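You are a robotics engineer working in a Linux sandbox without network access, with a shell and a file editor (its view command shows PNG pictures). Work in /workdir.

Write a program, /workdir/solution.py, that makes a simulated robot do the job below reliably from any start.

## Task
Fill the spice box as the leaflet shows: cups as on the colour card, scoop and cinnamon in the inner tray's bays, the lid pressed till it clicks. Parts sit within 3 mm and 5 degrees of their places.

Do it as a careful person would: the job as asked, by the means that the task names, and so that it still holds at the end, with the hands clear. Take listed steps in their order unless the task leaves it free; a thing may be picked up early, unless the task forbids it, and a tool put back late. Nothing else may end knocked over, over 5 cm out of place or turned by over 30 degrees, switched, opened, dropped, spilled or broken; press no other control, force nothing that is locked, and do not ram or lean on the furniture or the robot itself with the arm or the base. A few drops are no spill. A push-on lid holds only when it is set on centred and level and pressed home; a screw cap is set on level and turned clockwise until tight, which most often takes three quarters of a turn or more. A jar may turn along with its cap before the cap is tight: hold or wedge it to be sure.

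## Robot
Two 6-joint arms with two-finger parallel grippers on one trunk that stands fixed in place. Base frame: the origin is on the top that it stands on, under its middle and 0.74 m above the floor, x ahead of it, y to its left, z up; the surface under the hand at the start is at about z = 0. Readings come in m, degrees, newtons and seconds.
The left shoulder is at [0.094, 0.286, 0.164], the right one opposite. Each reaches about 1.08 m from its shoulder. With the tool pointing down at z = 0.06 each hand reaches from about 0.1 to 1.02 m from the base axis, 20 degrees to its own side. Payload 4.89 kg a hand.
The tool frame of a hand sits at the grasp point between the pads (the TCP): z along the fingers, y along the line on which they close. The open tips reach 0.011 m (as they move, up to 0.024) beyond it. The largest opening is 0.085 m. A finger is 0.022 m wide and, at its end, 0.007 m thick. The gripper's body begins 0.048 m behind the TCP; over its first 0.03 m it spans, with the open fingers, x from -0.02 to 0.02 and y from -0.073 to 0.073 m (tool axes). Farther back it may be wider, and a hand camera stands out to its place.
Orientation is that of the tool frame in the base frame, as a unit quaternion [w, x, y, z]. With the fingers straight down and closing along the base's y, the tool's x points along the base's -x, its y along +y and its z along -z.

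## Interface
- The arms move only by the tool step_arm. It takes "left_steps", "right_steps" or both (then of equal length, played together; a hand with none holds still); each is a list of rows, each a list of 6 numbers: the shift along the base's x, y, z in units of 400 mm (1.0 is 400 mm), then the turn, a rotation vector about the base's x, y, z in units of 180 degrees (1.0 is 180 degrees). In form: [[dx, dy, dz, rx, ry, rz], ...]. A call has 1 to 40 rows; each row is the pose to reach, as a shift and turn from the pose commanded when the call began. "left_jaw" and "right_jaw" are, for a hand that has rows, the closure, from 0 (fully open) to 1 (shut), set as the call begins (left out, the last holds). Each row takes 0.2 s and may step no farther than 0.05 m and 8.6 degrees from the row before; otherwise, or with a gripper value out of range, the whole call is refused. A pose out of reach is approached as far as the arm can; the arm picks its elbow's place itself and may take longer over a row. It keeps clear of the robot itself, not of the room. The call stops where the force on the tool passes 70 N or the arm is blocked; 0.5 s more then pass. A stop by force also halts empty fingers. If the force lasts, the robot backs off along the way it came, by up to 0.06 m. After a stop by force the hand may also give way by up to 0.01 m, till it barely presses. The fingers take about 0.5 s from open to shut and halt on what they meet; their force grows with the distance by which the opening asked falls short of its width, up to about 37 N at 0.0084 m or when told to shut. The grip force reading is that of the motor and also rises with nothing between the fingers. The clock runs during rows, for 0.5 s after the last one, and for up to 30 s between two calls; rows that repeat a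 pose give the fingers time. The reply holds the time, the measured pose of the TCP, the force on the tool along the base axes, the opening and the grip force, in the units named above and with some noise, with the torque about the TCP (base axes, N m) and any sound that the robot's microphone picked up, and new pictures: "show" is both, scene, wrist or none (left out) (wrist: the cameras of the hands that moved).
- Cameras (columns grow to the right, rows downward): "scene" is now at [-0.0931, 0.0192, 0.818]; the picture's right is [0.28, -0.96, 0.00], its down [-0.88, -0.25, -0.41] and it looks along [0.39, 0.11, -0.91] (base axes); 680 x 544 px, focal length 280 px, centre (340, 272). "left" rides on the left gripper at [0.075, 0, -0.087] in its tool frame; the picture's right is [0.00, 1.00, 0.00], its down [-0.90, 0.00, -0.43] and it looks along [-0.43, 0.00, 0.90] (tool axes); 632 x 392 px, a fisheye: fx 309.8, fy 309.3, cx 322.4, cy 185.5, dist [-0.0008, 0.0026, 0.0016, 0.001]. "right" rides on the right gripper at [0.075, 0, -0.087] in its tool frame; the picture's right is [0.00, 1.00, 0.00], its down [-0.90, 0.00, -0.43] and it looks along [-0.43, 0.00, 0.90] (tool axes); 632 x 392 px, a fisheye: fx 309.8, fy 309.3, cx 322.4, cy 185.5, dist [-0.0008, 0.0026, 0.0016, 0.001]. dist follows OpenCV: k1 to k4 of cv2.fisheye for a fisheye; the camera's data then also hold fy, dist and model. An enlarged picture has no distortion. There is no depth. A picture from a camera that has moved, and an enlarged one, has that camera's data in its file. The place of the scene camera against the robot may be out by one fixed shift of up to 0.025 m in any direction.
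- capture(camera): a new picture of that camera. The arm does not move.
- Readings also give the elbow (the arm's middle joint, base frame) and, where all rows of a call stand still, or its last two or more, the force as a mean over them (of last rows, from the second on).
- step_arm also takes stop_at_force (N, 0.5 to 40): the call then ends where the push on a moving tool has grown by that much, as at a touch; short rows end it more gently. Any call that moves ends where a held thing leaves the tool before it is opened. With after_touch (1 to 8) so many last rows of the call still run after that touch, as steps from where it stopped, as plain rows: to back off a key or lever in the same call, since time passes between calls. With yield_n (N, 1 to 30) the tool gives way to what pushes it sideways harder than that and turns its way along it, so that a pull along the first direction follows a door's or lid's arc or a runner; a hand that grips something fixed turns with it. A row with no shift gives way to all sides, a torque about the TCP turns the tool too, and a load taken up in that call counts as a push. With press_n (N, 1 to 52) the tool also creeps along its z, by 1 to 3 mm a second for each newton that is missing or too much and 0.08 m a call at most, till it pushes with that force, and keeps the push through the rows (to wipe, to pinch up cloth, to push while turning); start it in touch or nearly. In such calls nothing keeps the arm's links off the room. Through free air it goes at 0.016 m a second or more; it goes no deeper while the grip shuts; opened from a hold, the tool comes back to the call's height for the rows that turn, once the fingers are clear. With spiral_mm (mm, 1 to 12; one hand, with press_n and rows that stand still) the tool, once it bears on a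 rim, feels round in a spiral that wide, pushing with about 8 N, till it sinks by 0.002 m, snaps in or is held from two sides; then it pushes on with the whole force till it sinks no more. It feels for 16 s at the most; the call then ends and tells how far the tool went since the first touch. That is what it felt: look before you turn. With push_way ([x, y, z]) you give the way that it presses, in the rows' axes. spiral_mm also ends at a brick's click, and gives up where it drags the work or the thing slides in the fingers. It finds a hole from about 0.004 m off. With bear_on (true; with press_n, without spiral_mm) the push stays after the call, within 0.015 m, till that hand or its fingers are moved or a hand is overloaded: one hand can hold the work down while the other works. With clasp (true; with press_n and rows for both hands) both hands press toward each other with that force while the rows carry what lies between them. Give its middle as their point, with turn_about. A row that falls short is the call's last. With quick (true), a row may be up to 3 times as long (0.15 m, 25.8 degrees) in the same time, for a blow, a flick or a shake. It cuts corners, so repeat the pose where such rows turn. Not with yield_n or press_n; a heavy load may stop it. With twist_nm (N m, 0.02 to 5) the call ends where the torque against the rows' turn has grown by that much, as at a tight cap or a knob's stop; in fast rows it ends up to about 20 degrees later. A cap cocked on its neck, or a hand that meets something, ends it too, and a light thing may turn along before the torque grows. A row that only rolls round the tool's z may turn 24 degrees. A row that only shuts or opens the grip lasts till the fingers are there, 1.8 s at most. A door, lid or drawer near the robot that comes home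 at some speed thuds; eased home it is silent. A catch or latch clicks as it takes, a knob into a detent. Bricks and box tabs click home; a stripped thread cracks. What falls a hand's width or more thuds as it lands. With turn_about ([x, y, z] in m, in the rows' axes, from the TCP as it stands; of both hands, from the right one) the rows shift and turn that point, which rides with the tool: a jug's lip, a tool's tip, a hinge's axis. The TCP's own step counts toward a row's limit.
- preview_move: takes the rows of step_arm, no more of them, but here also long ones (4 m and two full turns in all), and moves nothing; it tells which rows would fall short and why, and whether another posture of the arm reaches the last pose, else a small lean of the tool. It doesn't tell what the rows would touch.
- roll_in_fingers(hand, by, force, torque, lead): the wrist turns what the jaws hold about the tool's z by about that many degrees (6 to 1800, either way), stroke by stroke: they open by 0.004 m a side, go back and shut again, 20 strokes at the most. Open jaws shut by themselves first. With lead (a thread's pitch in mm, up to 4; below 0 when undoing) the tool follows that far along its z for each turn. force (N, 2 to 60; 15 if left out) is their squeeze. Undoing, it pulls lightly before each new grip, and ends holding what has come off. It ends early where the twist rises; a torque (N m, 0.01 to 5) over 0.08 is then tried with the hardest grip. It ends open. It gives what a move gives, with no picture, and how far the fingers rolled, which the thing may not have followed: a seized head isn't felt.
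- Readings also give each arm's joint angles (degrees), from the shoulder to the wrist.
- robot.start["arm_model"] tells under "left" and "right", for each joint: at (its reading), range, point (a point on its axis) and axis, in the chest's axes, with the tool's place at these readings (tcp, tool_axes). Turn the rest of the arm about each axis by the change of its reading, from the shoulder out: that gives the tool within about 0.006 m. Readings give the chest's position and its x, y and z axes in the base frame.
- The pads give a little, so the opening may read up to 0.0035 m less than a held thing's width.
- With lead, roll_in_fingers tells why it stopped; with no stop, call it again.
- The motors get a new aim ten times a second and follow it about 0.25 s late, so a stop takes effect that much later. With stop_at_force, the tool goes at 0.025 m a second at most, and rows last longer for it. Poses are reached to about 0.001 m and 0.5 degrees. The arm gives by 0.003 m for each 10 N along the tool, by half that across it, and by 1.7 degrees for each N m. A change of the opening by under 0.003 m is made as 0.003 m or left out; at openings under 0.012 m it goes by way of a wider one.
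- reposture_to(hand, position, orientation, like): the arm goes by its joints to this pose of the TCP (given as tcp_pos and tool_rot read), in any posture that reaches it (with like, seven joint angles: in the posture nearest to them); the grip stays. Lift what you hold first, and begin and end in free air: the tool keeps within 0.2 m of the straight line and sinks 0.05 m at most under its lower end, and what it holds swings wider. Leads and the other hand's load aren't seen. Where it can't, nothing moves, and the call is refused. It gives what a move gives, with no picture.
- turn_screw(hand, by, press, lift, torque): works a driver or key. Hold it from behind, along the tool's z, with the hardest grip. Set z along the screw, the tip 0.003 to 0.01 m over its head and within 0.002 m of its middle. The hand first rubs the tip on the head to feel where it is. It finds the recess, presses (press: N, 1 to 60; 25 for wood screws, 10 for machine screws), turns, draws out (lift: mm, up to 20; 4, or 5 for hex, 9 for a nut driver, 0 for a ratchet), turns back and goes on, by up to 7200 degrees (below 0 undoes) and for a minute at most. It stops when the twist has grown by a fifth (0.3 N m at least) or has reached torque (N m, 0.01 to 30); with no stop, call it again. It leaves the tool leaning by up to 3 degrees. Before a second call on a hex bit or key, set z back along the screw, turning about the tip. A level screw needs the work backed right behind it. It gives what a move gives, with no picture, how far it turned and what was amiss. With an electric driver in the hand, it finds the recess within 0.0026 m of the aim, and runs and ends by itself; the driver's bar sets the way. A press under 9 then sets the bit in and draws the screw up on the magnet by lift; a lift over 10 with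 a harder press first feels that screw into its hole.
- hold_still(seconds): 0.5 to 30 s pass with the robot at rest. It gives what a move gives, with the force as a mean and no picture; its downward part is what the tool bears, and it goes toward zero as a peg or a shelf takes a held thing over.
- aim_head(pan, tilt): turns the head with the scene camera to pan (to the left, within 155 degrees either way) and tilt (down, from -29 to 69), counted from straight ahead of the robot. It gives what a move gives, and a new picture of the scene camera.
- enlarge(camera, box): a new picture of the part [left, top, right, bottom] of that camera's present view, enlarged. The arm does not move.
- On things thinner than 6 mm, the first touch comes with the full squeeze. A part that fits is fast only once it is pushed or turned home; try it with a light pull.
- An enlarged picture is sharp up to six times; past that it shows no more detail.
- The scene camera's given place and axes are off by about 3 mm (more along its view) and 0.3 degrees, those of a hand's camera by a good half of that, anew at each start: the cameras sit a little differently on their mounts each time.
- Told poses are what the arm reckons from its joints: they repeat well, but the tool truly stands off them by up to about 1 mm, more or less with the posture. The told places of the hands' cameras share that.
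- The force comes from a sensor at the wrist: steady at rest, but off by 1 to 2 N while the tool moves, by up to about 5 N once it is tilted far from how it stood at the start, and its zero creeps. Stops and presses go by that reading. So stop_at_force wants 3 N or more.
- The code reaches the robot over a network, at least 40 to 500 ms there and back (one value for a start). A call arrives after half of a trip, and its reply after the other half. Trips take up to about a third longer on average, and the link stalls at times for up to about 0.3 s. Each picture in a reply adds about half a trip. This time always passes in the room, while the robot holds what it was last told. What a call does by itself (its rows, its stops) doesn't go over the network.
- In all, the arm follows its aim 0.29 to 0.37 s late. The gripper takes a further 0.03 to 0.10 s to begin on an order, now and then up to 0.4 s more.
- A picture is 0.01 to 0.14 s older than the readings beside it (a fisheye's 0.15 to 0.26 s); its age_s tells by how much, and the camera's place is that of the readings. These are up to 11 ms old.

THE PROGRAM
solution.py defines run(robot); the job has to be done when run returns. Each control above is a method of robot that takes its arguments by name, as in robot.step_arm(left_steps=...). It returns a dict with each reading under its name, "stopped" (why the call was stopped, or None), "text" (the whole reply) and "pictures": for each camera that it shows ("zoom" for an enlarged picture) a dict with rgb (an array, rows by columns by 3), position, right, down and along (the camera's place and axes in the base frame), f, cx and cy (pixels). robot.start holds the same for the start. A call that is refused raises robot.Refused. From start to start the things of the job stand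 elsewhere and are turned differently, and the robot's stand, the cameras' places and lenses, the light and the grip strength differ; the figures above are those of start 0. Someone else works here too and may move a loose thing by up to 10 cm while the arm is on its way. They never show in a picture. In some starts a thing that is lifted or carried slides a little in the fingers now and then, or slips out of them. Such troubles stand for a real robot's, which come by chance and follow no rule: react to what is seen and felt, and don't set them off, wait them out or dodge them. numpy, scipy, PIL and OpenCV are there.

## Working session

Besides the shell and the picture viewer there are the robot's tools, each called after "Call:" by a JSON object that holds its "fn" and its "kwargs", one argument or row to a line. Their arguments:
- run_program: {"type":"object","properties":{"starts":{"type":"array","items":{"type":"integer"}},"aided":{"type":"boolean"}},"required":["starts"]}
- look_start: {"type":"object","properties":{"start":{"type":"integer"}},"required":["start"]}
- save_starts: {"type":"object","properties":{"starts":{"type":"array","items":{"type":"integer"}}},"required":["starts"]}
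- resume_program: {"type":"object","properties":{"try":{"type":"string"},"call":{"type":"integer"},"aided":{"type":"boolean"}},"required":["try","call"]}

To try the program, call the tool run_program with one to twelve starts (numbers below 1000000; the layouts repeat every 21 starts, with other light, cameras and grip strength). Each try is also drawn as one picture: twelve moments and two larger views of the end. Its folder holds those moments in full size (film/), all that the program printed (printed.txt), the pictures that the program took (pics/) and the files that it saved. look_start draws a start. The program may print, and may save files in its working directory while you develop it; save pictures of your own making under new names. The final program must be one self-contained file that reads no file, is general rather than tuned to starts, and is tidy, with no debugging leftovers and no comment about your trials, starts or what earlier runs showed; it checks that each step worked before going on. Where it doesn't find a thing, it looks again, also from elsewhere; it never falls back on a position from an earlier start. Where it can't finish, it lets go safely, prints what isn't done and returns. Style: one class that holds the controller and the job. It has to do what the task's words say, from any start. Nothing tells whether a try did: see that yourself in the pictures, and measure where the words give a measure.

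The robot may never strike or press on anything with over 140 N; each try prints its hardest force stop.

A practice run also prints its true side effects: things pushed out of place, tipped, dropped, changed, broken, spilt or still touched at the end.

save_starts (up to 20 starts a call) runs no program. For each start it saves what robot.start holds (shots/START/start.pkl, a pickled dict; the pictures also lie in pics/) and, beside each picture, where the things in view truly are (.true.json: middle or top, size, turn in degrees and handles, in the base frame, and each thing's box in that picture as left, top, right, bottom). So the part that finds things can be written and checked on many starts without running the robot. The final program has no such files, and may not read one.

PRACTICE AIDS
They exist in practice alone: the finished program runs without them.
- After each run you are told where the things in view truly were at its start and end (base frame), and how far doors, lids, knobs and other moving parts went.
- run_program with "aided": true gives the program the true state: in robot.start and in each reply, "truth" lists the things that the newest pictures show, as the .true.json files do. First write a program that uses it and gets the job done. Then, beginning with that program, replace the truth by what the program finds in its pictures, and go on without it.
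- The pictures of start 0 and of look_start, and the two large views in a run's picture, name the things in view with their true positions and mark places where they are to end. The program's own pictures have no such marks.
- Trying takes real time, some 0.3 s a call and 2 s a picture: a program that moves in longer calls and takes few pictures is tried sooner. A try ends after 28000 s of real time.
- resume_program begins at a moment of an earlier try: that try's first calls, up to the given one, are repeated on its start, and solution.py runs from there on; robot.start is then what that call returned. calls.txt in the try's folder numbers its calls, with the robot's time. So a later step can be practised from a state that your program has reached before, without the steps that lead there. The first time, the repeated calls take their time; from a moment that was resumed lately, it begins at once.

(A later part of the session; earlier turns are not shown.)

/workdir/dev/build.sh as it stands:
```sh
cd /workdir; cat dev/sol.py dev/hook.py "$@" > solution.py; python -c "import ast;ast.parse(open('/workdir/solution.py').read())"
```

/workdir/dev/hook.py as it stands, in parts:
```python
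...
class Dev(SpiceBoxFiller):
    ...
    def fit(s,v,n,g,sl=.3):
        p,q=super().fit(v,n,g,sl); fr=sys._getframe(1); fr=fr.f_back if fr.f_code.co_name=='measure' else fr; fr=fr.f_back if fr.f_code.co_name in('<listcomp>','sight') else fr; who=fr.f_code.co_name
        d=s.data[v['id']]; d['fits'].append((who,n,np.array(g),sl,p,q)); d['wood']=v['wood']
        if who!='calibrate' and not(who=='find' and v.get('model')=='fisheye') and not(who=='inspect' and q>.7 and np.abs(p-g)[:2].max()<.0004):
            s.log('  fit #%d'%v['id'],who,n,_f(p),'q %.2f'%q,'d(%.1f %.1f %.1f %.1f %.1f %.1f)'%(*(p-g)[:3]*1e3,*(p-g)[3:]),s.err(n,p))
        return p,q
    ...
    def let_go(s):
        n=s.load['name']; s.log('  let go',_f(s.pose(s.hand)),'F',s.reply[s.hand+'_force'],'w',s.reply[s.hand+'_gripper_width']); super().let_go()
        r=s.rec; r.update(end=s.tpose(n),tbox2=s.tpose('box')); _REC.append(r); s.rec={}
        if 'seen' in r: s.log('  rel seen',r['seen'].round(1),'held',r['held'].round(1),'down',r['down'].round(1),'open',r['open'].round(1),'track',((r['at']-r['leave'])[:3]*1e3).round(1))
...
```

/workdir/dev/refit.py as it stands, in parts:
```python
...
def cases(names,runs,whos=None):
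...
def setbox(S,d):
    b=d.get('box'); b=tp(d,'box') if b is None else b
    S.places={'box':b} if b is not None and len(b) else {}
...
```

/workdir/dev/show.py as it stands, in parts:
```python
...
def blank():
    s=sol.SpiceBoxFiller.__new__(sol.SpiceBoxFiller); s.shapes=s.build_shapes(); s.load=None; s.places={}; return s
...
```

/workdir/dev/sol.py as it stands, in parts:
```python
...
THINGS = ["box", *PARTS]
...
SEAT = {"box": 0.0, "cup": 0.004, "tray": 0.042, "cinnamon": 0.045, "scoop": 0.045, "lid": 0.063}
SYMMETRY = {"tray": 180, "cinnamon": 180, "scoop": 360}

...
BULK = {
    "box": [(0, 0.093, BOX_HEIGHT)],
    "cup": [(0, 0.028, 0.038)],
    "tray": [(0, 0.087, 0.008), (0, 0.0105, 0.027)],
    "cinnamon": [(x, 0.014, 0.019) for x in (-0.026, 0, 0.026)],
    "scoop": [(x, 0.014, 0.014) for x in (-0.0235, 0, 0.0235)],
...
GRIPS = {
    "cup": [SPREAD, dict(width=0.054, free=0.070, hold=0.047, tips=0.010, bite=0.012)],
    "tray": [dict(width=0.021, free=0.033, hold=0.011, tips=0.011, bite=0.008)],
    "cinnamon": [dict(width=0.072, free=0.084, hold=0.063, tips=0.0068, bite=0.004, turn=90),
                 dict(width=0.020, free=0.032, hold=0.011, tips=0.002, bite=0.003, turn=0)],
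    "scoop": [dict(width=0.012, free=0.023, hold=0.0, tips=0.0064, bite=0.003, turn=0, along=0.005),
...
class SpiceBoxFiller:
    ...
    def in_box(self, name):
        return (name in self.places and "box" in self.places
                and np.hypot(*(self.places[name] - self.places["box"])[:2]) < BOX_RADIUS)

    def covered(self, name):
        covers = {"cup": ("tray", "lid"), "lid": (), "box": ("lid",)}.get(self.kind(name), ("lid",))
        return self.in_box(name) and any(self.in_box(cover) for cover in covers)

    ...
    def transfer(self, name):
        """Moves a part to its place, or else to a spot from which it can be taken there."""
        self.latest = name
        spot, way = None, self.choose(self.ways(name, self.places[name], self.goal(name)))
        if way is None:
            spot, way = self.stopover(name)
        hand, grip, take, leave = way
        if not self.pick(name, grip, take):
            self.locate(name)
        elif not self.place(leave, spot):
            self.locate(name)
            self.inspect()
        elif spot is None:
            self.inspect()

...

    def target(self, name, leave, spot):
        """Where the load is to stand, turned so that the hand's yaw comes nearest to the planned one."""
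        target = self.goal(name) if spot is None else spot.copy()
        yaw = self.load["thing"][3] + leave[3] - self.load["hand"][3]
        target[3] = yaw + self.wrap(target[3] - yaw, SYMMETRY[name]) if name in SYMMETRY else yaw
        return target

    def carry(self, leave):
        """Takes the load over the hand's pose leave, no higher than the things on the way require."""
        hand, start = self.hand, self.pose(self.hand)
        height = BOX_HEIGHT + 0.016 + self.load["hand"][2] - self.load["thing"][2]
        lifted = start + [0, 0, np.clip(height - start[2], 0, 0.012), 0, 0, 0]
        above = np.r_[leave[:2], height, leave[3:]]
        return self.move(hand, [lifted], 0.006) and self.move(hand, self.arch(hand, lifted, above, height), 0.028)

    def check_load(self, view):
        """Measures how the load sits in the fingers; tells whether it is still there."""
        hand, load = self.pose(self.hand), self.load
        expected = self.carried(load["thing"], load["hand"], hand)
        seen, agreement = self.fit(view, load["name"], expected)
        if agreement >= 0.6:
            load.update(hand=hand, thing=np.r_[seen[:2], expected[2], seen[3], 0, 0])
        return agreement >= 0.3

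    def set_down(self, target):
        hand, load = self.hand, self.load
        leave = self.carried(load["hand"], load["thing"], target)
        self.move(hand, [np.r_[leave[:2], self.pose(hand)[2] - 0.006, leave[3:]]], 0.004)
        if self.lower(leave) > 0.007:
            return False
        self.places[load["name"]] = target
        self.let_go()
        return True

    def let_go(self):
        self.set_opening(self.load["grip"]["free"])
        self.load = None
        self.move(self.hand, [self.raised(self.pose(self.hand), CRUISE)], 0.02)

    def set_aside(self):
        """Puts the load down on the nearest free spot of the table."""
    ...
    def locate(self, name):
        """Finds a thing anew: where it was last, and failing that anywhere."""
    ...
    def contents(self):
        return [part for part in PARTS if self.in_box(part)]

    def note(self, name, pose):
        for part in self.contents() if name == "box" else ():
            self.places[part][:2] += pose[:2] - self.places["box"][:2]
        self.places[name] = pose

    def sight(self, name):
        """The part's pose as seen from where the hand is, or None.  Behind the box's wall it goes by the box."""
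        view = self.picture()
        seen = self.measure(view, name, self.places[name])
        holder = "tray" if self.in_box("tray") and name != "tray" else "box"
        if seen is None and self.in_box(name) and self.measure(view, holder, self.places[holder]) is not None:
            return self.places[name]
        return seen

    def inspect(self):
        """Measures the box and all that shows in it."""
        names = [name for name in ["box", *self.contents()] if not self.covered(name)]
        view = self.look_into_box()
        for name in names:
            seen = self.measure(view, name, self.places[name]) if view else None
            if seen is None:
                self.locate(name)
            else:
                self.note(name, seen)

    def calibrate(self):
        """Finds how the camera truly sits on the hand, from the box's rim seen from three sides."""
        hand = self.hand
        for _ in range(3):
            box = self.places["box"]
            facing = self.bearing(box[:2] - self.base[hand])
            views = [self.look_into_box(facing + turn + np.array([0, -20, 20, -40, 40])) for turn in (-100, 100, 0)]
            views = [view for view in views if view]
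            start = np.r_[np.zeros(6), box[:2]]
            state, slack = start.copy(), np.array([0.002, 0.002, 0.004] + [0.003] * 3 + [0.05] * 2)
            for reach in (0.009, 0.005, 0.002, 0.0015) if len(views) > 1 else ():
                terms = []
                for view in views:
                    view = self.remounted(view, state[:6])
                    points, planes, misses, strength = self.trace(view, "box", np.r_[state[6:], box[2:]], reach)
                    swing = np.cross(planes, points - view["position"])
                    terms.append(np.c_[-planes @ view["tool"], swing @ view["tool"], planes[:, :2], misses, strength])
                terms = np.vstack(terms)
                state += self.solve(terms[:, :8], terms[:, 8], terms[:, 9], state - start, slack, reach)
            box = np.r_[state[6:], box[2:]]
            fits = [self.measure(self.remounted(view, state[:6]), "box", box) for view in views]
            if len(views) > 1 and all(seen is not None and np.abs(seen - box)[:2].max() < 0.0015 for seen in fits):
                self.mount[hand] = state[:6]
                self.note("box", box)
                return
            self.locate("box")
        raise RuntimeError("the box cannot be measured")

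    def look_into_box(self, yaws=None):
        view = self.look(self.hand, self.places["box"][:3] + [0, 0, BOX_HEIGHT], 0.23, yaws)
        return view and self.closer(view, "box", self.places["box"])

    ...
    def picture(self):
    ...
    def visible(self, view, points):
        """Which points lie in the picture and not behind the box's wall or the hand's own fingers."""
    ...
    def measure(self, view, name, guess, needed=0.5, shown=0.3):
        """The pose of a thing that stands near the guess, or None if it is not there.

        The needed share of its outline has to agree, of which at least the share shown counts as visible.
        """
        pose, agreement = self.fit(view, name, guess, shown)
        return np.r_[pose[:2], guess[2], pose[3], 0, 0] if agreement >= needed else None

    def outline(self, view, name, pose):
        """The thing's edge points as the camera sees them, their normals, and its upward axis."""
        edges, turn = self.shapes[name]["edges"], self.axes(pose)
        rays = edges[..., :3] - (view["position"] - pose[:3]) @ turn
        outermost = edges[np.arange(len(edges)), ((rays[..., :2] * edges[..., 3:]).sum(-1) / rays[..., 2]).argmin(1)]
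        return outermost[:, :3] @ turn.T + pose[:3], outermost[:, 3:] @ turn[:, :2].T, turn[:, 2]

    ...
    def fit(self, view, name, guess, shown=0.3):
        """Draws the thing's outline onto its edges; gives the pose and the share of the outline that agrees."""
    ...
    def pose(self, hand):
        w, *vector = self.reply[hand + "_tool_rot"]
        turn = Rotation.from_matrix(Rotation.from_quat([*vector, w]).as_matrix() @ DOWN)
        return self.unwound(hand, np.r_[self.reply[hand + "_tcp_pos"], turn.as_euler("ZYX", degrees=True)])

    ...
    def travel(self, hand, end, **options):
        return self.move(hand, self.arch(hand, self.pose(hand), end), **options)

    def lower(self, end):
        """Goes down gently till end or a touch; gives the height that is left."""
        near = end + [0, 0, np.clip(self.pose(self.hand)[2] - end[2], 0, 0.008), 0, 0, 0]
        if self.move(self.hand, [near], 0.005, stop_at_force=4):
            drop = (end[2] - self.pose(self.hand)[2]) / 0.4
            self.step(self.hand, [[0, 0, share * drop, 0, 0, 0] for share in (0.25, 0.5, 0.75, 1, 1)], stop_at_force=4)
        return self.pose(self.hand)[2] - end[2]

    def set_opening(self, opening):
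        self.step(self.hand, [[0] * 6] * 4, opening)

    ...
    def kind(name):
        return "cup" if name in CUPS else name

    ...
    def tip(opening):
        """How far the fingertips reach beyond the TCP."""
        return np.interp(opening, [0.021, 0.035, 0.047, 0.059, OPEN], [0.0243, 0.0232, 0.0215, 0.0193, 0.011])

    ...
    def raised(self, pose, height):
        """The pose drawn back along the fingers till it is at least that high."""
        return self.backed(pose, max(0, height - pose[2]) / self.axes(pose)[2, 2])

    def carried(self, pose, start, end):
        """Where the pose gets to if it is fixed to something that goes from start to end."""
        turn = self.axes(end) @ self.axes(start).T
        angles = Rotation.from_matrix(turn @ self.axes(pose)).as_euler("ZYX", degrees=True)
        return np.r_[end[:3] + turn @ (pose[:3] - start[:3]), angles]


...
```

View /workdir/pics/a.png

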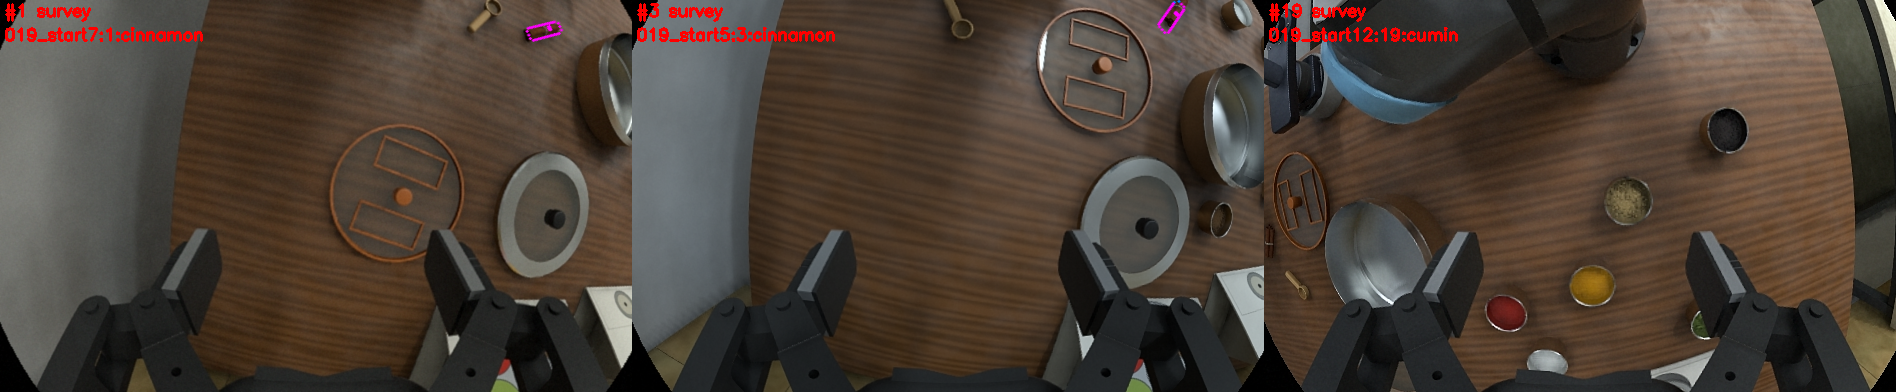

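```bash
cd /workdir; cat > dev/t_vis.py <<'E'
import sys; sys.path.insert(0,'/workdir/dev')
import show,refit,sol,numpy as np,collections
from sol import *
S=show.blank(); A=collections.defaultdict(list); np.set_printoptions(precision=2,suppress=True,linewidth=200)
for r,d,v,f in refit.cases(THINGS,sys.argv[1:],('pick','check_load','place')):
    t=refit.tp(d,f[1]); refit.setbox(S,d)
    if t is None or np.hypot(*(t-f[2])[:2])>.006: continue
    low=d['tcp'][2]-t[2]<.058 and abs(d['opening']-.008)>.002 and f[0]=='pick' and d['fits'] and any(abs(d['opening']-g['width'])<.003 for g in GRIPS.get(S.kind(f[1]),[]))
    n=f[1] if f[1]=='salt' else S.kind(f[1]); p,q=S.fit(v,f[1],f[2],0.01)
    vis=S.visible(v,S.outline(v,f[1],p)[0]).mean()
    A[n,f[0]+('2' if low else '')+('box' if f[0]=='pick' and t[2]>.002 else '')].append((vis,q,vis*q,np.hypot(*(p-t)[:2])*1e3))
for k in sorted(A): a=np.array(A[k]); print(k,len(a),'vis,q,vis*q,err  min',a.min(0),'med',np.median(a,0),'max',a.max(0))
E
python dev/t_vis.py '019*' 017_start2
```

```text
('box', 'pick') 3 vis,q,vis*q,err  min [0.38 1.   0.38 0.29] med [0.38 1.   0.38 0.58] max [0.38 1.   0.38 0.65]
('box', 'place') 107 vis,q,vis*q,err  min [0.41 0.47 0.21 0.13] med [0.57 0.92 0.52 1.16] max [0.78 1.   0.78 5.4 ]
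('cinnamon', 'check_load') 8 vis,q,vis*q,err  min [0.91 0.56 0.51 0.83] med [0.93 0.81 0.76 1.48] max [0.95 1.   0.95 3.11]
('cinnamon', 'pick') 22 vis,q,vis*q,err  min [0.5  0.82 0.48 0.15] med [1.   0.93 0.89 1.04] max [1.   1.   0.95 1.56]
('cinnamon', 'pick2') 5 vis,q,vis*q,err  min [0.91 0.88 0.84 0.49] med [0.93 0.95 0.89 0.88] max [0.95 1.   0.91 1.48]
('cinnamon', 'pick2box') 3 vis,q,vis*q,err  min [0.91 0.64 0.61 0.58] med [0.95 0.66 0.63 1.35] max [0.95 0.95 0.86 1.46]
('cinnamon', 'pickbox') 3 vis,q,vis*q,err  min [1.   0.73 0.73 0.58] med [1.   0.75 0.75 0.93] max [1.   0.91 0.91 0.99]
('cup', 'check_load') 96 vis,q,vis*q,err  min [0.46 0.59 0.3  0.05] med [0.51 0.86 0.44 1.22] max [0.71 1.   0.67 3.59]
('cup', 'pick') 80 vis,q,vis*q,err  min [0.55 0.84 0.52 0.16] med [0.59 0.99 0.58 1.33] max [1.   1.   1.   2.61]
('cup', 'pick2') 85 vis,q,vis*q,err  min [0.46 0.68 0.34 0.09] med [0.51 0.91 0.47 1.43] max [0.71 1.   0.67 3.19]
('cup', 'pick2box') 11 vis,q,vis*q,err  min [0.18 0.57 0.15 0.23] med [0.5  0.77 0.32 1.03] max [0.64 0.96 0.58 2.66]
('cup', 'pickbox') 19 vis,q,vis*q,err  min [0.33 0.2  0.07 0.3 ] med [0.56 0.6  0.29 1.2 ] max [0.98 0.88 0.71 4.17]
('lid', 'check_load') 2 vis,q,vis*q,err  min [0.64 0.82 0.52 0.49] med [0.64 0.84 0.54 0.75] max [0.64 0.87 0.55 1.02]
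('lid', 'pick') 2 vis,q,vis*q,err  min [0.72 1.   0.72 0.55] med [0.72 1.   0.72 0.73] max [0.72 1.   0.72 0.92]
('lid', 'pick2') 2 vis,q,vis*q,err  min [0.64 0.95 0.6  0.72] med [0.64 0.97 0.62 0.74] max [0.64 0.98 0.63 0.75]
('salt', 'check_load') 22 vis,q,vis*q,err  min [0.5  0.46 0.24 0.1 ] med [0.52 0.86 0.44 1.53] max [0.54 0.96 0.5  3.15]
('salt', 'pick') 12 vis,q,vis*q,err  min [0.59 0.82 0.51 0.3 ] med [0.61 0.95 0.59 1.66] max [0.67 0.98 0.65 2.56]
('salt', 'pick2') 13 vis,q,vis*q,err  min [0.5  0.67 0.33 0.24] med [0.5  0.81 0.42 1.35] max [0.54 0.94 0.47 2.42]
('salt', 'pick2box') 10 vis,q,vis*q,err  min [0.46 0.37 0.19 0.21] med [0.51 0.54 0.27 2.24] max [0.55 0.69 0.34 3.35]
('salt', 'pickbox') 10 vis,q,vis*q,err  min [0.58 0.55 0.34 0.3 ] med [0.6  0.74 0.45 1.05] max [0.62 0.89 0.53 2.08]
('scoop', 'check_load') 4 vis,q,vis*q,err  min [0.33 0.65 0.21 0.76] med [0.76 0.71 0.63 1.39] max [0.98 1.   0.69 3.7 ]
('scoop', 'pick') 3 vis,q,vis*q,err  min [0.84 0.93 0.78 0.68] med [1.   1.   1.   0.75] max [1.   1.   1.   0.86]
('scoop', 'pick2') 3 vis,q,vis*q,err  min [0.24 0.79 0.22 0.84] med [0.64 0.91 0.58 1.2 ] max [0.96 0.92 0.76 1.76]
('scoop', 'pick2box') 1 vis,q,vis*q,err  min [0.93 0.75 0.69 1.24] med [0.93 0.75 0.69 1.24] max [0.93 0.75 0.69 1.24]
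('scoop', 'pickbox') 1 vis,q,vis*q,err  min [1.   0.8  0.8  1.46] med [1.   0.8  0.8  1.46] max [1.   0.8  0.8  1.46]
('tray', 'check_load') 6 vis,q,vis*q,err  min [0.58 0.74 0.44 0.33] med [0.62 0.77 0.47 1.43] max [0.64 0.81 0.51 2.14]
('tray', 'pick') 6 vis,q,vis*q,err  min [0.7  0.84 0.59 0.43] med [0.75 0.89 0.68 0.97] max [0.81 0.91 0.72 1.26]
('tray', 'pick2') 6 vis,q,vis*q,err  min [0.58 0.82 0.48 0.12] med [0.62 0.84 0.52 1.08] max [0.63 0.86 0.54 2.28]
```

```bash
cd /workdir; python - <<'E'
p='dev/sol.py'; s=open(p).read()
def rep(a,b,n=1):
    global s
    assert s.count(a)==n,(s.count(a),a)
    s=s.replace(a,b)
def between(a,b,new):
    global s
    i=s.index(a); j=s.index(b,i); s=s[:i]+new+s[j:]
rep('''SYMMETRY = {''','''HOLDERS = {"cup": "box", "cinnamon": "tray", "scoop": "tray"}
SYMMETRY = {''')
between('        if not self.pick(name, grip, take):','    def target(','''        done = self.pick(name, grip, take) and self.place(leave, spot)
        self.inspect()
        if not done and not self.in_box(name):
            self.locate(name)

    def pick(self, name, grip, take):
        hand, planned = self.hand, self.places[name].copy()
        top = planned[2] + BULK[self.kind(name)][-1][2]
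        landmark = HOLDERS.get(self.kind(name), name) if self.in_box(name) else name
        if not (self.travel(hand, self.raised(take, max(top + 0.012, 0.048) + self.tip(grip["free"])), opening=grip["free"])
                and self.follow(self.picture(), landmark)
                and self.lower(self.carried(take, planned, self.places[name])) < 0.002):
            return False
        self.set_opening(grip["hold"])
        self.load = dict(name=name, grip=grip, hand=self.pose(hand), thing=self.places[name].copy())
        if not self.check_load(self.picture()):
            self.let_go()
        return self.load is not None

    def place(self, leave, spot):
        """Carries the load to its place, or to a spot on the table, and lets it go there."""
        name = self.load["name"]
        holder = HOLDERS.get(self.kind(name)) if spot is None else None
        for _ in range(3):
            if not self.carry(self.carried(self.load["hand"], self.load["thing"], self.target(name, leave, spot))):
                break
            view = self.picture()
            if not self.check_load(view) or (holder and not self.follow(view, holder)):
                break
            if self.set_down(self.target(name, leave, spot)):
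                return True
        self.set_aside()
        return False

''')
between('    def check_load(','    def set_down(','''    def check_load(self, view):
        """Tells whether the load is in the fingers, and notes how it sits there if enough of it shows."""
        hand, load = self.pose(self.hand), self.load
        expected = self.carried(load["thing"], load["hand"], hand)
        seen, agreement = self.fit(view, load["name"], expected, 0.45)
        if agreement >= 0.6:
            load.update(hand=hand, thing=np.r_[seen[:2], expected[2], seen[3], 0, 0])
        return agreement >= 0.3 and abs(self.reply[self.hand + "_gripper_width"] - load["grip"]["width"]) < 0.005

''')
between('    def note(','    def calibrate(','''    def note(self, name, pose):
        """Sets a thing's pose; what it holds goes with it."""
        for part in self.contents():
            if name in ("box", HOLDERS.get(self.kind(part))):
                self.places[part][:2] += pose[:2] - self.places[name][:2]
        self.places[name] = pose

    def follow(self, view, name):
        """Measures a thing where it was last seen; tells whether it is still there."""
        seen = self.measure(view, name, self.places[name], 0.45)
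        if seen is not None:
            self.note(name, seen)
        return seen is not None

    def inspect(self):
        """Measures the box and all that shows in it."""
        view = self.look_into_box()
        for name in [name for name in ["box", *self.contents()] if not self.covered(name)]:
            if not (view and self.follow(view, name)):
                self.locate(name)
                view = self.look_into_box()

''')
open(p,'w').write(s)
h=open('dev/hook.py').read()
h=h.replace("fr=fr.f_back if fr.f_code.co_name in('<listcomp>','sight') else fr; who","fr=fr.f_back if fr.f_code.co_name in('<listcomp>','follow') else fr; who")
h=h.replace("""r=s.rec; r.update(""","""r=s.rec; r.setdefault('name',n); r.update(""")
open('dev/hook.py','w').write(h)
E
grep -n "sight\|STANDING" dev/sol.py; sh dev/build.sh
```

```text
(no output)
```

Call:
{"fn": "run_program", "kwargs": {
  "starts": [0,1,5,7,8,9,10,11,13,14,15,16],
  "aided": true
}}

```text
start 0: the program ran to its end; ended at 697 s after 512 calls; force stops 0; side effects: none; picture: runs/020_start0/film.png
truly, at the start (base frame, m): spice box middle [0.273, 0.119, 0.037], turned -95.0 degrees; salt cup middle [0.455, 0.379, 0.019], turned 13.0 degrees; turmeric cup middle [0.439, 0.511, 0.019], turned 155.0 degrees; chilli cup middle [0.466, 0.179, 0.019], turned -10.0 degrees; cardamom cup middle [0.294, 0.419, 0.019], turned -36.0 degrees; mustard seed cup middle [0.466, 0.278, 0.019], turned 59.0 degrees; coriander cup middle [0.251, 0.31, 0.019], turned -68.0 degrees; cumin cup middle [0.111, 0.28, 0.019], turned 176.0 degrees; inner tray middle [0.175, -0.142, 0.014], turned 11.0 degrees; spice scoop middle [0.479, -0.249, 0.007], turned 157.0 degrees; cinnamon bundle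 middle [0.424, -0.153, 0.009], turned -165.0 degrees; spice box lid middle [0.473, 0.01, 0.02], turned -90.0 degrees; colour card middle [0.682, -0.035, 0.124], turned -90.0 degrees; spice box leaflet middle [0.662, 0.347, 0.133], turned -89.0 degrees
truly, at the end (base frame, m): spice box middle [0.273, 0.12, 0.037], turned -95.0 degrees; salt cup middle [0.274, 0.119, 0.023], turned 13.0 degrees; turmeric cup middle [0.215, 0.119, 0.023], turned 154.0 degrees; chilli cup middle [0.245, 0.068, 0.023], turned -10.0 degrees; cardamom cup middle [0.303, 0.068, 0.023], turned -36.0 degrees; mustard seed cup middle [0.332, 0.119, 0.023], turned 73.0 degrees; coriander cup middle [0.303, 0.17, 0.023], turned -143.0 degrees; cumin cup middle [0.244, 0.17, 0.023], turned 147.0 degrees; inner tray middle [0.274, 0.119, 0.056], turned 90.0 degrees; spice scoop middle [0.231, 0.119, 0.052], turned -90.0 degrees; cinnamon bundle middle [0.316, 0.119, 0.054], turned 90.0 degrees; spice box lid middle [0.273, 0.12, 0.082], turned -90.0 degrees
The spice box is filled and its lid has clicked shut.
END tries {'cardamom': 2, 'cumin': 2, 'coriander': 2, 'cinnamon': 2, 'scoop': 4, 'lid': 2}

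start 1: the program ran to its end; ended at 744 s after 545 calls; force stops 0; side effects: none; picture: runs/020_start1/film.png
truly, at the start (base frame, m): spice box middle [0.146, 0.198, 0.037], turned -31.0 degrees; salt cup middle [0.359, 0.276, 0.019], turned 93.0 degrees; turmeric cup middle [0.345, 0.111, 0.019], turned 1.0 degrees; chilli cup middle [0.463, 0.123, 0.019], turned -93.0 degrees; cardamom cup middle [0.188, 0.574, 0.019], turned -144.0 degrees; mustard seed cup middle [0.244, 0.386, 0.019], turned -146.0 degrees; coriander cup middle [0.417, 0.411, 0.019], turned 98.0 degrees; cumin cup middle [0.402, 0.545, 0.019], turned 5.0 degrees; inner tray middle [0.216, -0.086, 0.014], turned 53.0 degrees; spice scoop middle [0.447, -0.227, 0.007], turned -93.0 degrees; cinnamon bundle middle [0.24, -0.274, 0.009], turned -57.0 degrees; spice box lid middle [0.458, -0.038, 0.02], turned -90.0 degrees; spice box leaflet middle [0.639, 0.289, 0.133], turned -88.0 degrees; colour card middle [0.677, -0.161, 0.124], turned -90.0 degrees
truly, at the end (base frame, m): spice box middle [0.147, 0.198, 0.037], turned -31.0 degrees; salt cup middle [0.147, 0.198, 0.023], turned 63.0 degrees; turmeric cup middle [0.088, 0.198, 0.023], turned -29.0 degrees; chilli cup middle [0.117, 0.146, 0.023], turned -123.0 degrees; cardamom cup middle [0.177, 0.146, 0.023], turned 169.0 degrees; mustard seed cup middle [0.205, 0.198, 0.023], turned -147.0 degrees; coriander cup middle [0.177, 0.25, 0.023], turned 99.0 degrees; cumin cup middle [0.117, 0.248, 0.023], turned 20.0 degrees; inner tray middle [0.146, 0.199, 0.056], turned 90.0 degrees; spice scoop middle [0.104, 0.197, 0.052], turned -90.0 degrees; cinnamon bundle middle [0.187, 0.199, 0.054], turned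 -90.0 degrees; spice box lid middle [0.147, 0.198, 0.082], turned -90.0 degrees; colour card middle [0.677, -0.161, 0.124], turned -90.0 degrees
The spice box is filled and its lid has clicked shut.
END tries {'salt': 2, 'cardamom': 2, 'cumin': 2, 'coriander': 2, 'mustard': 2, 'tray': 2, 'lid': 2}

start 5: the program ran to its end; ended at 635 s after 403 calls; force stops 0; side effects: none; picture: runs/020_start5/film.png
truly, at the start (base frame, m): spice box middle [0.298, 0.05, 0.037], turned -90.0 degrees; salt cup middle [0.078, 0.087, 0.019], turned -34.0 degrees; turmeric cup middle [0.251, 0.278, 0.019], turned 90.0 degrees; chilli cup middle [0.435, 0.359, 0.019], turned 65.0 degrees; cardamom cup middle [0.09, 0.213, 0.019], turned 92.0 degrees; mustard seed cup middle [0.344, 0.46, 0.019], turned 124.0 degrees; coriander cup middle [0.37, 0.24, 0.019], turned 155.0 degrees; cumin cup middle [0.444, 0.058, 0.019], turned -3.0 degrees; inner tray middle [0.275, -0.192, 0.014], turned -89.0 degrees; spice scoop middle [0.246, -0.389, 0.007], turned -149.0 degrees; cinnamon bundle middle [0.129, -0.055, 0.009], turned 149.0 degrees; spice box lid middle [0.473, -0.09, 0.02], turned -90.0 degrees; spice box leaflet middle [0.611, 0.341, 0.133], turned -84.0 degrees; colour card middle [0.678, -0.037, 0.124], turned -90.0 degrees
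truly, at the end (base frame, m): spice box middle [0.298, 0.05, 0.037], turned -90.0 degrees; salt cup middle [0.3, 0.049, 0.023], turned 41.0 degrees; turmeric cup middle [0.24, 0.051, 0.023], turned 120.0 degrees; chilli cup middle [0.269, -0.001, 0.023], turned 65.0 degrees; cardamom cup middle [0.329, -0.001, 0.023], turned 107.0 degrees; mustard seed cup middle [0.358, 0.051, 0.023], turned 124.0 degrees; coriander cup middle [0.328, 0.1, 0.023], turned 139.0 degrees; cumin cup middle [0.269, 0.101, 0.023], turned -48.0 degrees; inner tray middle [0.3, 0.05, 0.056], turned -90.0 degrees; spice scoop middle [0.259, 0.049, 0.052], turned -90.0 degrees; cinnamon bundle middle [0.342, 0.05, 0.054], turned -90.0 degrees; spice box lid middle [0.298, 0.05, 0.082], turned -90.0 degrees
The spice box is filled and its lid has clicked shut.
END tries {'cardamom': 2, 'scoop': 2, 'lid': 2}

start 7: the program ran to its end; ended at 637 s after 425 calls; force stops 0; side effects: none; picture: runs/020_start7/film.png
truly, at the start (base frame, m): spice box middle [0.222, 0.11, 0.037], turned 174.0 degrees; salt cup middle [0.44, 0.535, 0.019], turned -162.0 degrees; turmeric cup middle [0.344, 0.559, 0.019], turned 97.0 degrees; chilli cup middle [0.454, 0.426, 0.019], turned -149.0 degrees; cardamom cup middle [0.261, 0.449, 0.019], turned 42.0 degrees; mustard seed cup middle [0.125, 0.263, 0.019], turned 8.0 degrees; coriander cup middle [0.343, 0.287, 0.019], turned -58.0 degrees; cumin cup middle [0.199, 0.348, 0.019], turned -81.0 degrees; inner tray middle [0.459, -0.257, 0.014], turned -101.0 degrees; spice scoop middle [0.191, -0.171, 0.007], turned -35.0 degrees; cinnamon bundle middle [0.175, -0.064, 0.009], turned 122.0 degrees; spice box lid middle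 [0.453, -0.016, 0.02], turned -99.0 degrees; colour card middle [0.682, -0.035, 0.124], turned -90.0 degrees; spice box leaflet middle [0.662, 0.356, 0.133], turned -90.0 degrees
truly, at the end (base frame, m): spice box middle [0.223, 0.11, 0.037], turned 174.0 degrees; salt cup middle [0.223, 0.111, 0.023], turned -162.0 degrees; turmeric cup middle [0.164, 0.11, 0.023], turned 97.0 degrees; chilli cup middle [0.193, 0.059, 0.023], turned -149.0 degrees; cardamom cup middle [0.252, 0.06, 0.023], turned 43.0 degrees; mustard seed cup middle [0.282, 0.11, 0.023], turned 53.0 degrees; coriander cup middle [0.253, 0.161, 0.023], turned -57.0 degrees; cumin cup middle [0.193, 0.162, 0.023], turned -97.0 degrees; inner tray middle [0.223, 0.11, 0.056], turned -90.0 degrees; spice scoop middle [0.182, 0.109, 0.052], turned -90.0 degrees; cinnamon bundle middle [0.265, 0.11, 0.054], turned 90.0 degrees; spice box lid middle [0.223, 0.11, 0.082], turned -99.0 degrees
The spice box is filled and its lid has clicked shut.
END tries {'cardamom': 2, 'cumin': 2, 'mustard': 2, 'lid': 2}

start 8: the program ran to its end; ended at 611 s after 402 calls; force stops 0; side effects: none; picture: runs/020_start8/film.png
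truly, at the start (base frame, m): spice box middle [0.204, 0.045, 0.037], turned 84.0 degrees; salt cup middle [0.276, 0.202, 0.019], turned 176.0 degrees; turmeric cup middle [0.416, 0.473, 0.019], turned 67.0 degrees; chilli cup middle [0.332, 0.348, 0.019], turned -125.0 degrees; cardamom cup middle [0.197, 0.374, 0.019], turned 39.0 degrees; mustard seed cup middle [0.45, 0.143, 0.019], turned 154.0 degrees; coriander cup middle [0.111, 0.215, 0.019], turned 50.0 degrees; cumin cup middle [0.456, 0.302, 0.019], turned 17.0 degrees; inner tray middle [0.201, -0.209, 0.014], turned -13.0 degrees; spice scoop middle [0.185, -0.391, 0.007], turned 49.0 degrees; cinnamon bundle middle [0.471, -0.331, 0.009], turned 61.0 degrees; spice box lid middle [0.446, -0.113, 0.02], turned -91.0 degrees; colour card middle [0.682, -0.085, 0.124], turned -90.0 degrees; spice box leaflet middle [0.64, 0.291, 0.133], turned -86.0 degrees
truly, at the end (base frame, m): spice box middle [0.204, 0.045, 0.037], turned 84.0 degrees; salt cup middle [0.205, 0.044, 0.023], turned 177.0 degrees; turmeric cup middle [0.144, 0.045, 0.023], turned 7.0 degrees; chilli cup middle [0.174, -0.007, 0.023], turned -170.0 degrees; cardamom cup middle [0.234, -0.006, 0.023], turned 84.0 degrees; mustard seed cup middle [0.264, 0.045, 0.023], turned -177.0 degrees; coriander cup middle [0.233, 0.095, 0.023], turned 21.0 degrees; cumin cup middle [0.176, 0.096, 0.023], turned 2.0 degrees; inner tray middle [0.205, 0.045, 0.056], turned -90.0 degrees; spice scoop middle [0.163, 0.046, 0.052], turned -91.0 degrees; cinnamon bundle middle [0.248, 0.045, 0.054], turned 90.0 degrees; spice box lid middle [0.204, 0.045, 0.082], turned -92.0 degrees
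The spice box is filled and its lid has clicked shut.
END tries {'cardamom': 2, 'coriander': 2, 'lid': 2}

start 9: the program ran to its end; ended at 945 s after 655 calls; force stops 0; side effects: none; picture: runs/020_start9/film.png
truly, at the start (base frame, m): spice box middle [0.226, 0.012, 0.037], turned -102.0 degrees; salt cup middle [0.407, 0.093, 0.019], turned 133.0 degrees; chilli cup middle [0.097, 0.238, 0.019], turned -8.0 degrees; cardamom cup middle [0.312, 0.187, 0.019], turned 176.0 degrees; mustard seed cup middle [0.28, 0.446, 0.019], turned 65.0 degrees; coriander cup middle [0.382, 0.497, 0.019], turned -134.0 degrees; cumin cup middle [0.223, 0.217, 0.019], turned -69.0 degrees; inner tray middle [0.072, -0.239, 0.014], turned -149.0 degrees; spice scoop middle [0.278, -0.46, 0.007], turned 96.0 degrees; cinnamon bundle middle [0.399, -0.391, 0.009], turned 29.0 degrees; spice box lid middle [0.423, -0.14, 0.02], turned -90.0 degrees; colour card middle [0.632, -0.185, 0.124], turned -90.0 degrees; spice box leaflet middle [0.607, 0.244, 0.133], turned -89.0 degrees
truly, at the end (base frame, m): spice box middle [0.226, 0.012, 0.037], turned -102.0 degrees; salt cup middle [0.227, 0.011, 0.023], turned 133.0 degrees; turmeric cup middle [0.167, 0.011, 0.023], turned 2.0 degrees; chilli cup middle [0.196, -0.04, 0.023], turned -36.0 degrees; cardamom cup middle [0.255, -0.039, 0.023], turned 175.0 degrees; mustard seed cup middle [0.286, 0.012, 0.023], turned 65.0 degrees; coriander cup middle [0.256, 0.065, 0.023], turned -133.0 degrees; cumin cup middle [0.197, 0.064, 0.023], turned -69.0 degrees; inner tray middle [0.227, 0.012, 0.056], turned -90.0 degrees; spice scoop middle [0.1, -0.082, 0.007], turned -89.0 degrees; cinnamon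 bundle middle [0.269, 0.013, 0.054], turned 91.0 degrees; spice box lid middle [0.423, -0.14, 0.02], turned -90.0 degrees; colour card middle [0.632, -0.185, 0.124], turned -90.0 degrees
Stopped: the scoop will not go to its place. Not done: scoop, lid.
END tries {'chilli': 2, 'turmeric': 2, 'mustard': 2, 'scoop': 10, 'lid': 0}

start 10: the program ran to its end; ended at 737 s after 567 calls; force stops 0; side effects: none; picture: runs/020_start10/film.png
truly, at the start (base frame, m): spice box middle [0.19, 0.021, 0.037], turned 76.0 degrees; salt cup middle [0.311, 0.38, 0.019], turned 27.0 degrees; turmeric cup middle [0.481, 0.429, 0.019], turned 76.0 degrees; chilli cup middle [0.416, 0.154, 0.019], turned -83.0 degrees; cardamom cup middle [0.198, 0.242, 0.019], turned -176.0 degrees; mustard seed cup middle [0.382, 0.063, 0.019], turned -154.0 degrees; coriander cup middle [0.323, 0.265, 0.019], turned -153.0 degrees; cumin cup middle [0.085, 0.211, 0.019], turned -140.0 degrees; inner tray middle [0.219, -0.214, 0.014], turned 92.0 degrees; spice scoop middle [0.509, -0.323, 0.007], turned -109.0 degrees; cinnamon bundle middle [0.288, -0.507, 0.009], turned 148.0 degrees; spice box lid middle [0.457, -0.145, 0.02], turned -92.0 degrees; spice box leaflet middle [0.653, 0.227, 0.133], turned -92.0 degrees; colour card middle [0.682, -0.185, 0.124], turned -90.0 degrees
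truly, at the end (base frame, m): spice box middle [0.19, 0.02, 0.037], turned 76.0 degrees; salt cup middle [0.192, 0.02, 0.023], turned -3.0 degrees; turmeric cup middle [0.131, 0.019, 0.023], turned 16.0 degrees; chilli cup middle [0.16, -0.032, 0.023], turned -82.0 degrees; cardamom cup middle [0.22, -0.031, 0.023], turned -176.0 degrees; mustard seed cup middle [0.251, 0.021, 0.023], turned -139.0 degrees; coriander cup middle [0.22, 0.07, 0.023], turned -154.0 degrees; cumin cup middle [0.162, 0.071, 0.023], turned -139.0 degrees; inner tray middle [0.19, 0.021, 0.056], turned 90.0 degrees; spice scoop middle [0.149, 0.02, 0.052], turned -90.0 degrees; cinnamon bundle middle [0.233, 0.022, 0.054], turned -90.0 degrees; spice box lid middle [0.19, 0.02, 0.082], turned -92.0 degrees; colour card middle [0.682, -0.185, 0.124], turned -90.0 degrees
The spice box is filled and its lid has clicked shut.
END tries {'cardamom': 2, 'cumin': 5, 'coriander': 2, 'scoop': 2, 'lid': 2}

start 11: the program ran to its end; ended at 234 s after 143 calls; force stops 0; side effects: none; picture: runs/020_start11/film.png
truly, at the start (base frame, m): spice box middle [0.298, 0.1, 0.037], turned -90.0 degrees; salt cup middle [0.082, 0.116, 0.019], turned 159.0 degrees; turmeric cup middle [0.206, 0.41, 0.019], turned -106.0 degrees; chilli cup middle [0.38, 0.398, 0.019], turned 104.0 degrees; cardamom cup middle [0.481, 0.392, 0.019], turned 171.0 degrees; mustard seed cup middle [0.441, 0.5, 0.019], turned -95.0 degrees; coriander cup middle [0.073, 0.221, 0.019], turned 88.0 degrees; cumin cup middle [0.412, 0.272, 0.019], turned -127.0 degrees; inner tray middle [0.222, -0.14, 0.014], turned -79.0 degrees; spice scoop middle [0.173, -0.319, 0.007], turned -178.0 degrees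; cinnamon bundle middle [0.322, -0.296, 0.009], turned -3.0 degrees; spice box lid middle [0.473, -0.04, 0.02], turned -90.0 degrees; spice box leaflet middle [0.661, 0.362, 0.133], turned -86.0 degrees; colour card middle [0.682, -0.085, 0.124], turned -90.0 degrees
truly, at the end (base frame, m): spice box middle [0.298, 0.1, 0.037], turned -90.0 degrees; salt cup middle [0.299, 0.099, 0.023], turned -156.0 degrees; turmeric cup middle [0.206, 0.41, 0.019], turned -106.0 degrees; chilli cup middle [0.271, 0.046, 0.023], turned 83.0 degrees; cardamom cup middle [0.333, 0.048, 0.023], turned 146.0 degrees; mustard seed cup middle [0.441, 0.5, 0.019], turned -95.0 degrees; coriander cup middle [0.073, 0.221, 0.019], turned 88.0 degrees; cumin cup middle [0.412, 0.272, 0.019], turned -127.0 degrees; inner tray middle [0.222, -0.14, 0.014], turned -79.0 degrees; spice scoop middle [0.173, -0.319, 0.007], turned -178.0 degrees; cinnamon bundle middle [0.322, -0.296, 0.009], turned -3.0 degrees; spice box lid middle [0.473, -0.04, 0.02], turned -90.0 degrees
Stopped: no hand can get at the cardamom. Not done: cardamom, chilli, turmeric, cumin, coriander, mustard, tray, cinnamon, scoop, lid.
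END tries {'cardamom': 2, 'turmeric': 0, 'cumin': 0, 'coriander': 0, 'mustard': 0, 'tray': 0, 'cinnamon': 0, 'scoop': 0, 'lid': 0}

start 13: the program ran to its end; ended at 583 s after 438 calls; force stops 0; side effects: none; picture: runs/020_start13/film.png
truly, at the start (base frame, m): spice box middle [0.292, 0.069, 0.037], turned -94.0 degrees; salt cup middle [0.116, 0.096, 0.019], turned -130.0 degrees; turmeric cup middle [0.25, 0.566, 0.019], turned -161.0 degrees; chilli cup middle [0.445, 0.477, 0.019], turned 159.0 degrees; cardamom cup middle [0.382, 0.265, 0.019], turned -107.0 degrees; mustard seed cup middle [0.073, 0.213, 0.019], turned -19.0 degrees; coriander cup middle [0.415, 0.371, 0.019], turned -66.0 degrees; cumin cup middle [0.469, 0.145, 0.019], turned 98.0 degrees; inner tray middle [0.174, -0.155, 0.014], turned -99.0 degrees; spice scoop middle [0.487, -0.287, 0.007], turned 115.0 degrees; cinnamon bundle middle [0.316, -0.183, 0.009], turned -71.0 degrees; spice box lid middle [0.473, -0.04, 0.02], turned -90.0 degrees; spice box leaflet middle [0.649, 0.333, 0.133], turned -89.0 degrees; colour card middle [0.682, -0.085, 0.124], turned -90.0 degrees
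truly, at the end (base frame, m): spice box middle [0.292, 0.069, 0.037], turned -94.0 degrees; salt cup middle [0.293, 0.069, 0.023], turned -27.0 degrees; turmeric cup middle [0.233, 0.069, 0.023], turned 169.0 degrees; chilli cup middle [0.263, 0.018, 0.023], turned 158.0 degrees; cardamom cup middle [0.322, 0.018, 0.023], turned -107.0 degrees; mustard seed cup middle [0.35, 0.071, 0.023], turned 57.0 degrees; coriander cup middle [0.321, 0.121, 0.023], turned -22.0 degrees; cumin cup middle [0.263, 0.121, 0.023], turned 70.0 degrees; inner tray middle [0.293, 0.07, 0.056], turned -90.0 degrees; spice scoop middle [0.25, 0.07, 0.052], turned -90.0 degrees; cinnamon bundle middle [0.335, 0.069, 0.054], turned -89.0 degrees; spice box lid middle [0.292, 0.069, 0.082], turned -90.0 degrees
The spice box is filled and its lid has clicked shut.
END tries {'salt': 2, 'mustard': 2, 'scoop': 3, 'lid': 2}

start 14: the program ran to its end; ended at 669 s after 475 calls; force stops 0; side effects: none; picture: runs/020_start14/film.png
truly, at the start (base frame, m): spice box middle [0.298, 0.1, 0.037], turned -90.0 degrees; salt cup middle [0.327, 0.316, 0.019], turned -115.0 degrees; chilli cup middle [0.477, 0.068, 0.019], turned 89.0 degrees; cardamom cup middle [0.446, 0.181, 0.019], turned 3.0 degrees; mustard seed cup middle [0.228, 0.379, 0.019], turned -92.0 degrees; coriander cup middle [0.441, 0.37, 0.019], turned -148.0 degrees; cumin cup middle [0.103, 0.044, 0.019], turned -169.0 degrees; inner tray middle [0.211, -0.133, 0.014], turned 58.0 degrees; spice scoop middle [0.19, -0.312, 0.007], turned 124.0 degrees; cinnamon bundle middle [0.296, -0.342, 0.009], turned 42.0 degrees; spice box lid middle [0.467, -0.085, 0.02], turned -86.0 degrees; colour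 card middle [0.682, -0.085, 0.124], turned -90.0 degrees; spice box leaflet middle [0.647, 0.355, 0.133], turned -97.0 degrees
truly, at the end (base frame, m): spice box middle [0.298, 0.1, 0.037], turned -90.0 degrees; salt cup middle [0.299, 0.099, 0.023], turned -115.0 degrees; turmeric cup middle [0.239, 0.099, 0.023], turned -130.0 degrees; chilli cup middle [0.267, 0.05, 0.023], turned 14.0 degrees; cardamom cup middle [0.327, 0.049, 0.023], turned -27.0 degrees; mustard seed cup middle [0.359, 0.099, 0.023], turned -93.0 degrees; coriander cup middle [0.328, 0.152, 0.023], turned -88.0 degrees; cumin cup middle [0.269, 0.151, 0.023], turned -80.0 degrees; inner tray middle [0.298, 0.099, 0.056], turned 90.0 degrees; spice scoop middle [0.257, 0.099, 0.052], turned -90.0 degrees; cinnamon bundle middle [0.34, 0.099, 0.054], turned 90.0 degrees; spice box lid middle [0.298, 0.1, 0.082], turned -86.0 degrees
The spice box is filled and its lid has clicked shut.
END tries {'turmeric': 2, 'mustard': 3, 'scoop': 3, 'lid': 2}

start 15: the program ran to its end; ended at 710 s after 472 calls; force stops 0; side effects: none; picture: runs/020_start15/film.png
truly, at the start (base frame, m): spice box middle [0.237, 0.152, 0.037], turned -91.0 degrees; salt cup middle [0.195, 0.31, 0.019], turned -118.0 degrees; turmeric cup middle [0.312, 0.522, 0.019], turned -26.0 degrees; chilli cup middle [0.196, 0.402, 0.019], turned 127.0 degrees; cardamom cup middle [0.373, 0.614, 0.019], turned -74.0 degrees; mustard seed cup middle [0.289, 0.385, 0.019], turned -152.0 degrees; coriander cup middle [0.427, 0.312, 0.019], turned 119.0 degrees; cumin cup middle [0.173, 0.51, 0.019], turned -105.0 degrees; inner tray middle [0.192, -0.095, 0.014], turned 173.0 degrees;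 spice scoop middle [0.043, -0.258, 0.007], turned 179.0 degrees; cinnamon bundle middle [0.283, -0.28, 0.009], turned 150.0 degrees; spice box lid middle [0.423, 0.01, 0.02], turned -90.0 degrees; spice box leaflet middle [0.6, 0.388, 0.133], turned -96.0 degrees; colour card middle [0.632, -0.035, 0.124], turned -90.0 degrees
truly, at the end (base frame, m): spice box middle [0.238, 0.153, 0.037], turned -91.0 degrees; salt cup middle [0.237, 0.151, 0.023], turned -163.0 degrees; turmeric cup middle [0.18, 0.153, 0.023], turned -26.0 degrees; chilli cup middle [0.208, 0.102, 0.023], turned -158.0 degrees; cardamom cup middle [0.267, 0.1, 0.023], turned -73.0 degrees; mustard seed cup middle [0.298, 0.153, 0.023], turned -153.0 degrees; coriander cup middle [0.267, 0.203, 0.023], turned 119.0 degrees; cumin cup middle [0.207, 0.203, 0.023], turned -103.0 degrees; inner tray middle [0.238, 0.152, 0.056], turned -90.0 degrees; spice scoop middle [0.197, 0.151, 0.052], turned -90.0 degrees; cinnamon bundle middle [0.281, 0.152, 0.054], turned 91.0 degrees; spice box lid middle [0.238, 0.153, 0.082], turned -90.0 degrees
The spice box is filled and its lid has clicked shut.
END tries {'salt': 2, 'chilli': 2, 'cumin': 2, 'mustard': 2, 'scoop': 2, 'lid': 2}

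start 16: the program ran to its end; ended at 710 s after 474 calls; force stops 0; side effects: none; picture: runs/020_start16/film.png
truly, at the start (base frame, m): spice box middle [0.28, 0.027, 0.037], turned -101.0 degrees; salt cup middle [0.35, 0.196, 0.019], turned 26.0 degrees; turmeric cup middle [0.356, 0.385, 0.019], turned -62.0 degrees; chilli cup middle [0.347, 0.277, 0.019], turned 90.0 degrees; cardamom cup middle [0.236, 0.43, 0.019], turned -27.0 degrees; mustard seed cup middle [0.409, 0.507, 0.019], turned -16.0 degrees; coriander cup middle [0.193, 0.336, 0.019], turned 24.0 degrees; cumin cup middle [0.462, 0.115, 0.019], turned 52.0 degrees; inner tray middle [0.242, -0.212, 0.014], turned -20.0 degrees; spice scoop middle [0.22, -0.411, 0.007], turned 23.0 degrees; cinnamon bundle middle [0.196, -0.501, 0.009], turned -94.0 degrees; spice box lid middle [0.473, -0.14, 0.02], turned -90.0 degrees; colour card middle [0.682, -0.185, 0.124], turned -90.0 degrees; spice box leaflet middle [0.646, 0.207, 0.133], turned -96.0 degrees
truly, at the end (base frame, m): spice box middle [0.281, 0.027, 0.037], turned -101.0 degrees; salt cup middle [0.281, 0.025, 0.023], turned 26.0 degrees; turmeric cup middle [0.222, 0.026, 0.023], turned -62.0 degrees; chilli cup middle [0.252, -0.024, 0.023], turned 75.0 degrees; cardamom cup middle [0.31, -0.025, 0.023], turned 33.0 degrees; mustard seed cup middle [0.341, 0.026, 0.023], turned -16.0 degrees; coriander cup middle [0.311, 0.078, 0.023], turned -6.0 degrees; cumin cup middle [0.251, 0.077, 0.023], turned 52.0 degrees; inner tray middle [0.282, 0.027, 0.056], turned -90.0 degrees; spice scoop middle [0.24, 0.027, 0.052], turned -90.0 degrees; cinnamon bundle middle [0.324, 0.026, 0.054], turned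 -90.0 degrees; spice box lid middle [0.281, 0.027, 0.082], turned -90.0 degrees; colour card middle [0.682, -0.185, 0.124], turned -90.0 degrees
The spice box is filled and its lid has clicked shut.
END tries {'salt': 2, 'cardamom': 2, 'coriander': 2, 'cinnamon': 3, 'lid': 2}
```

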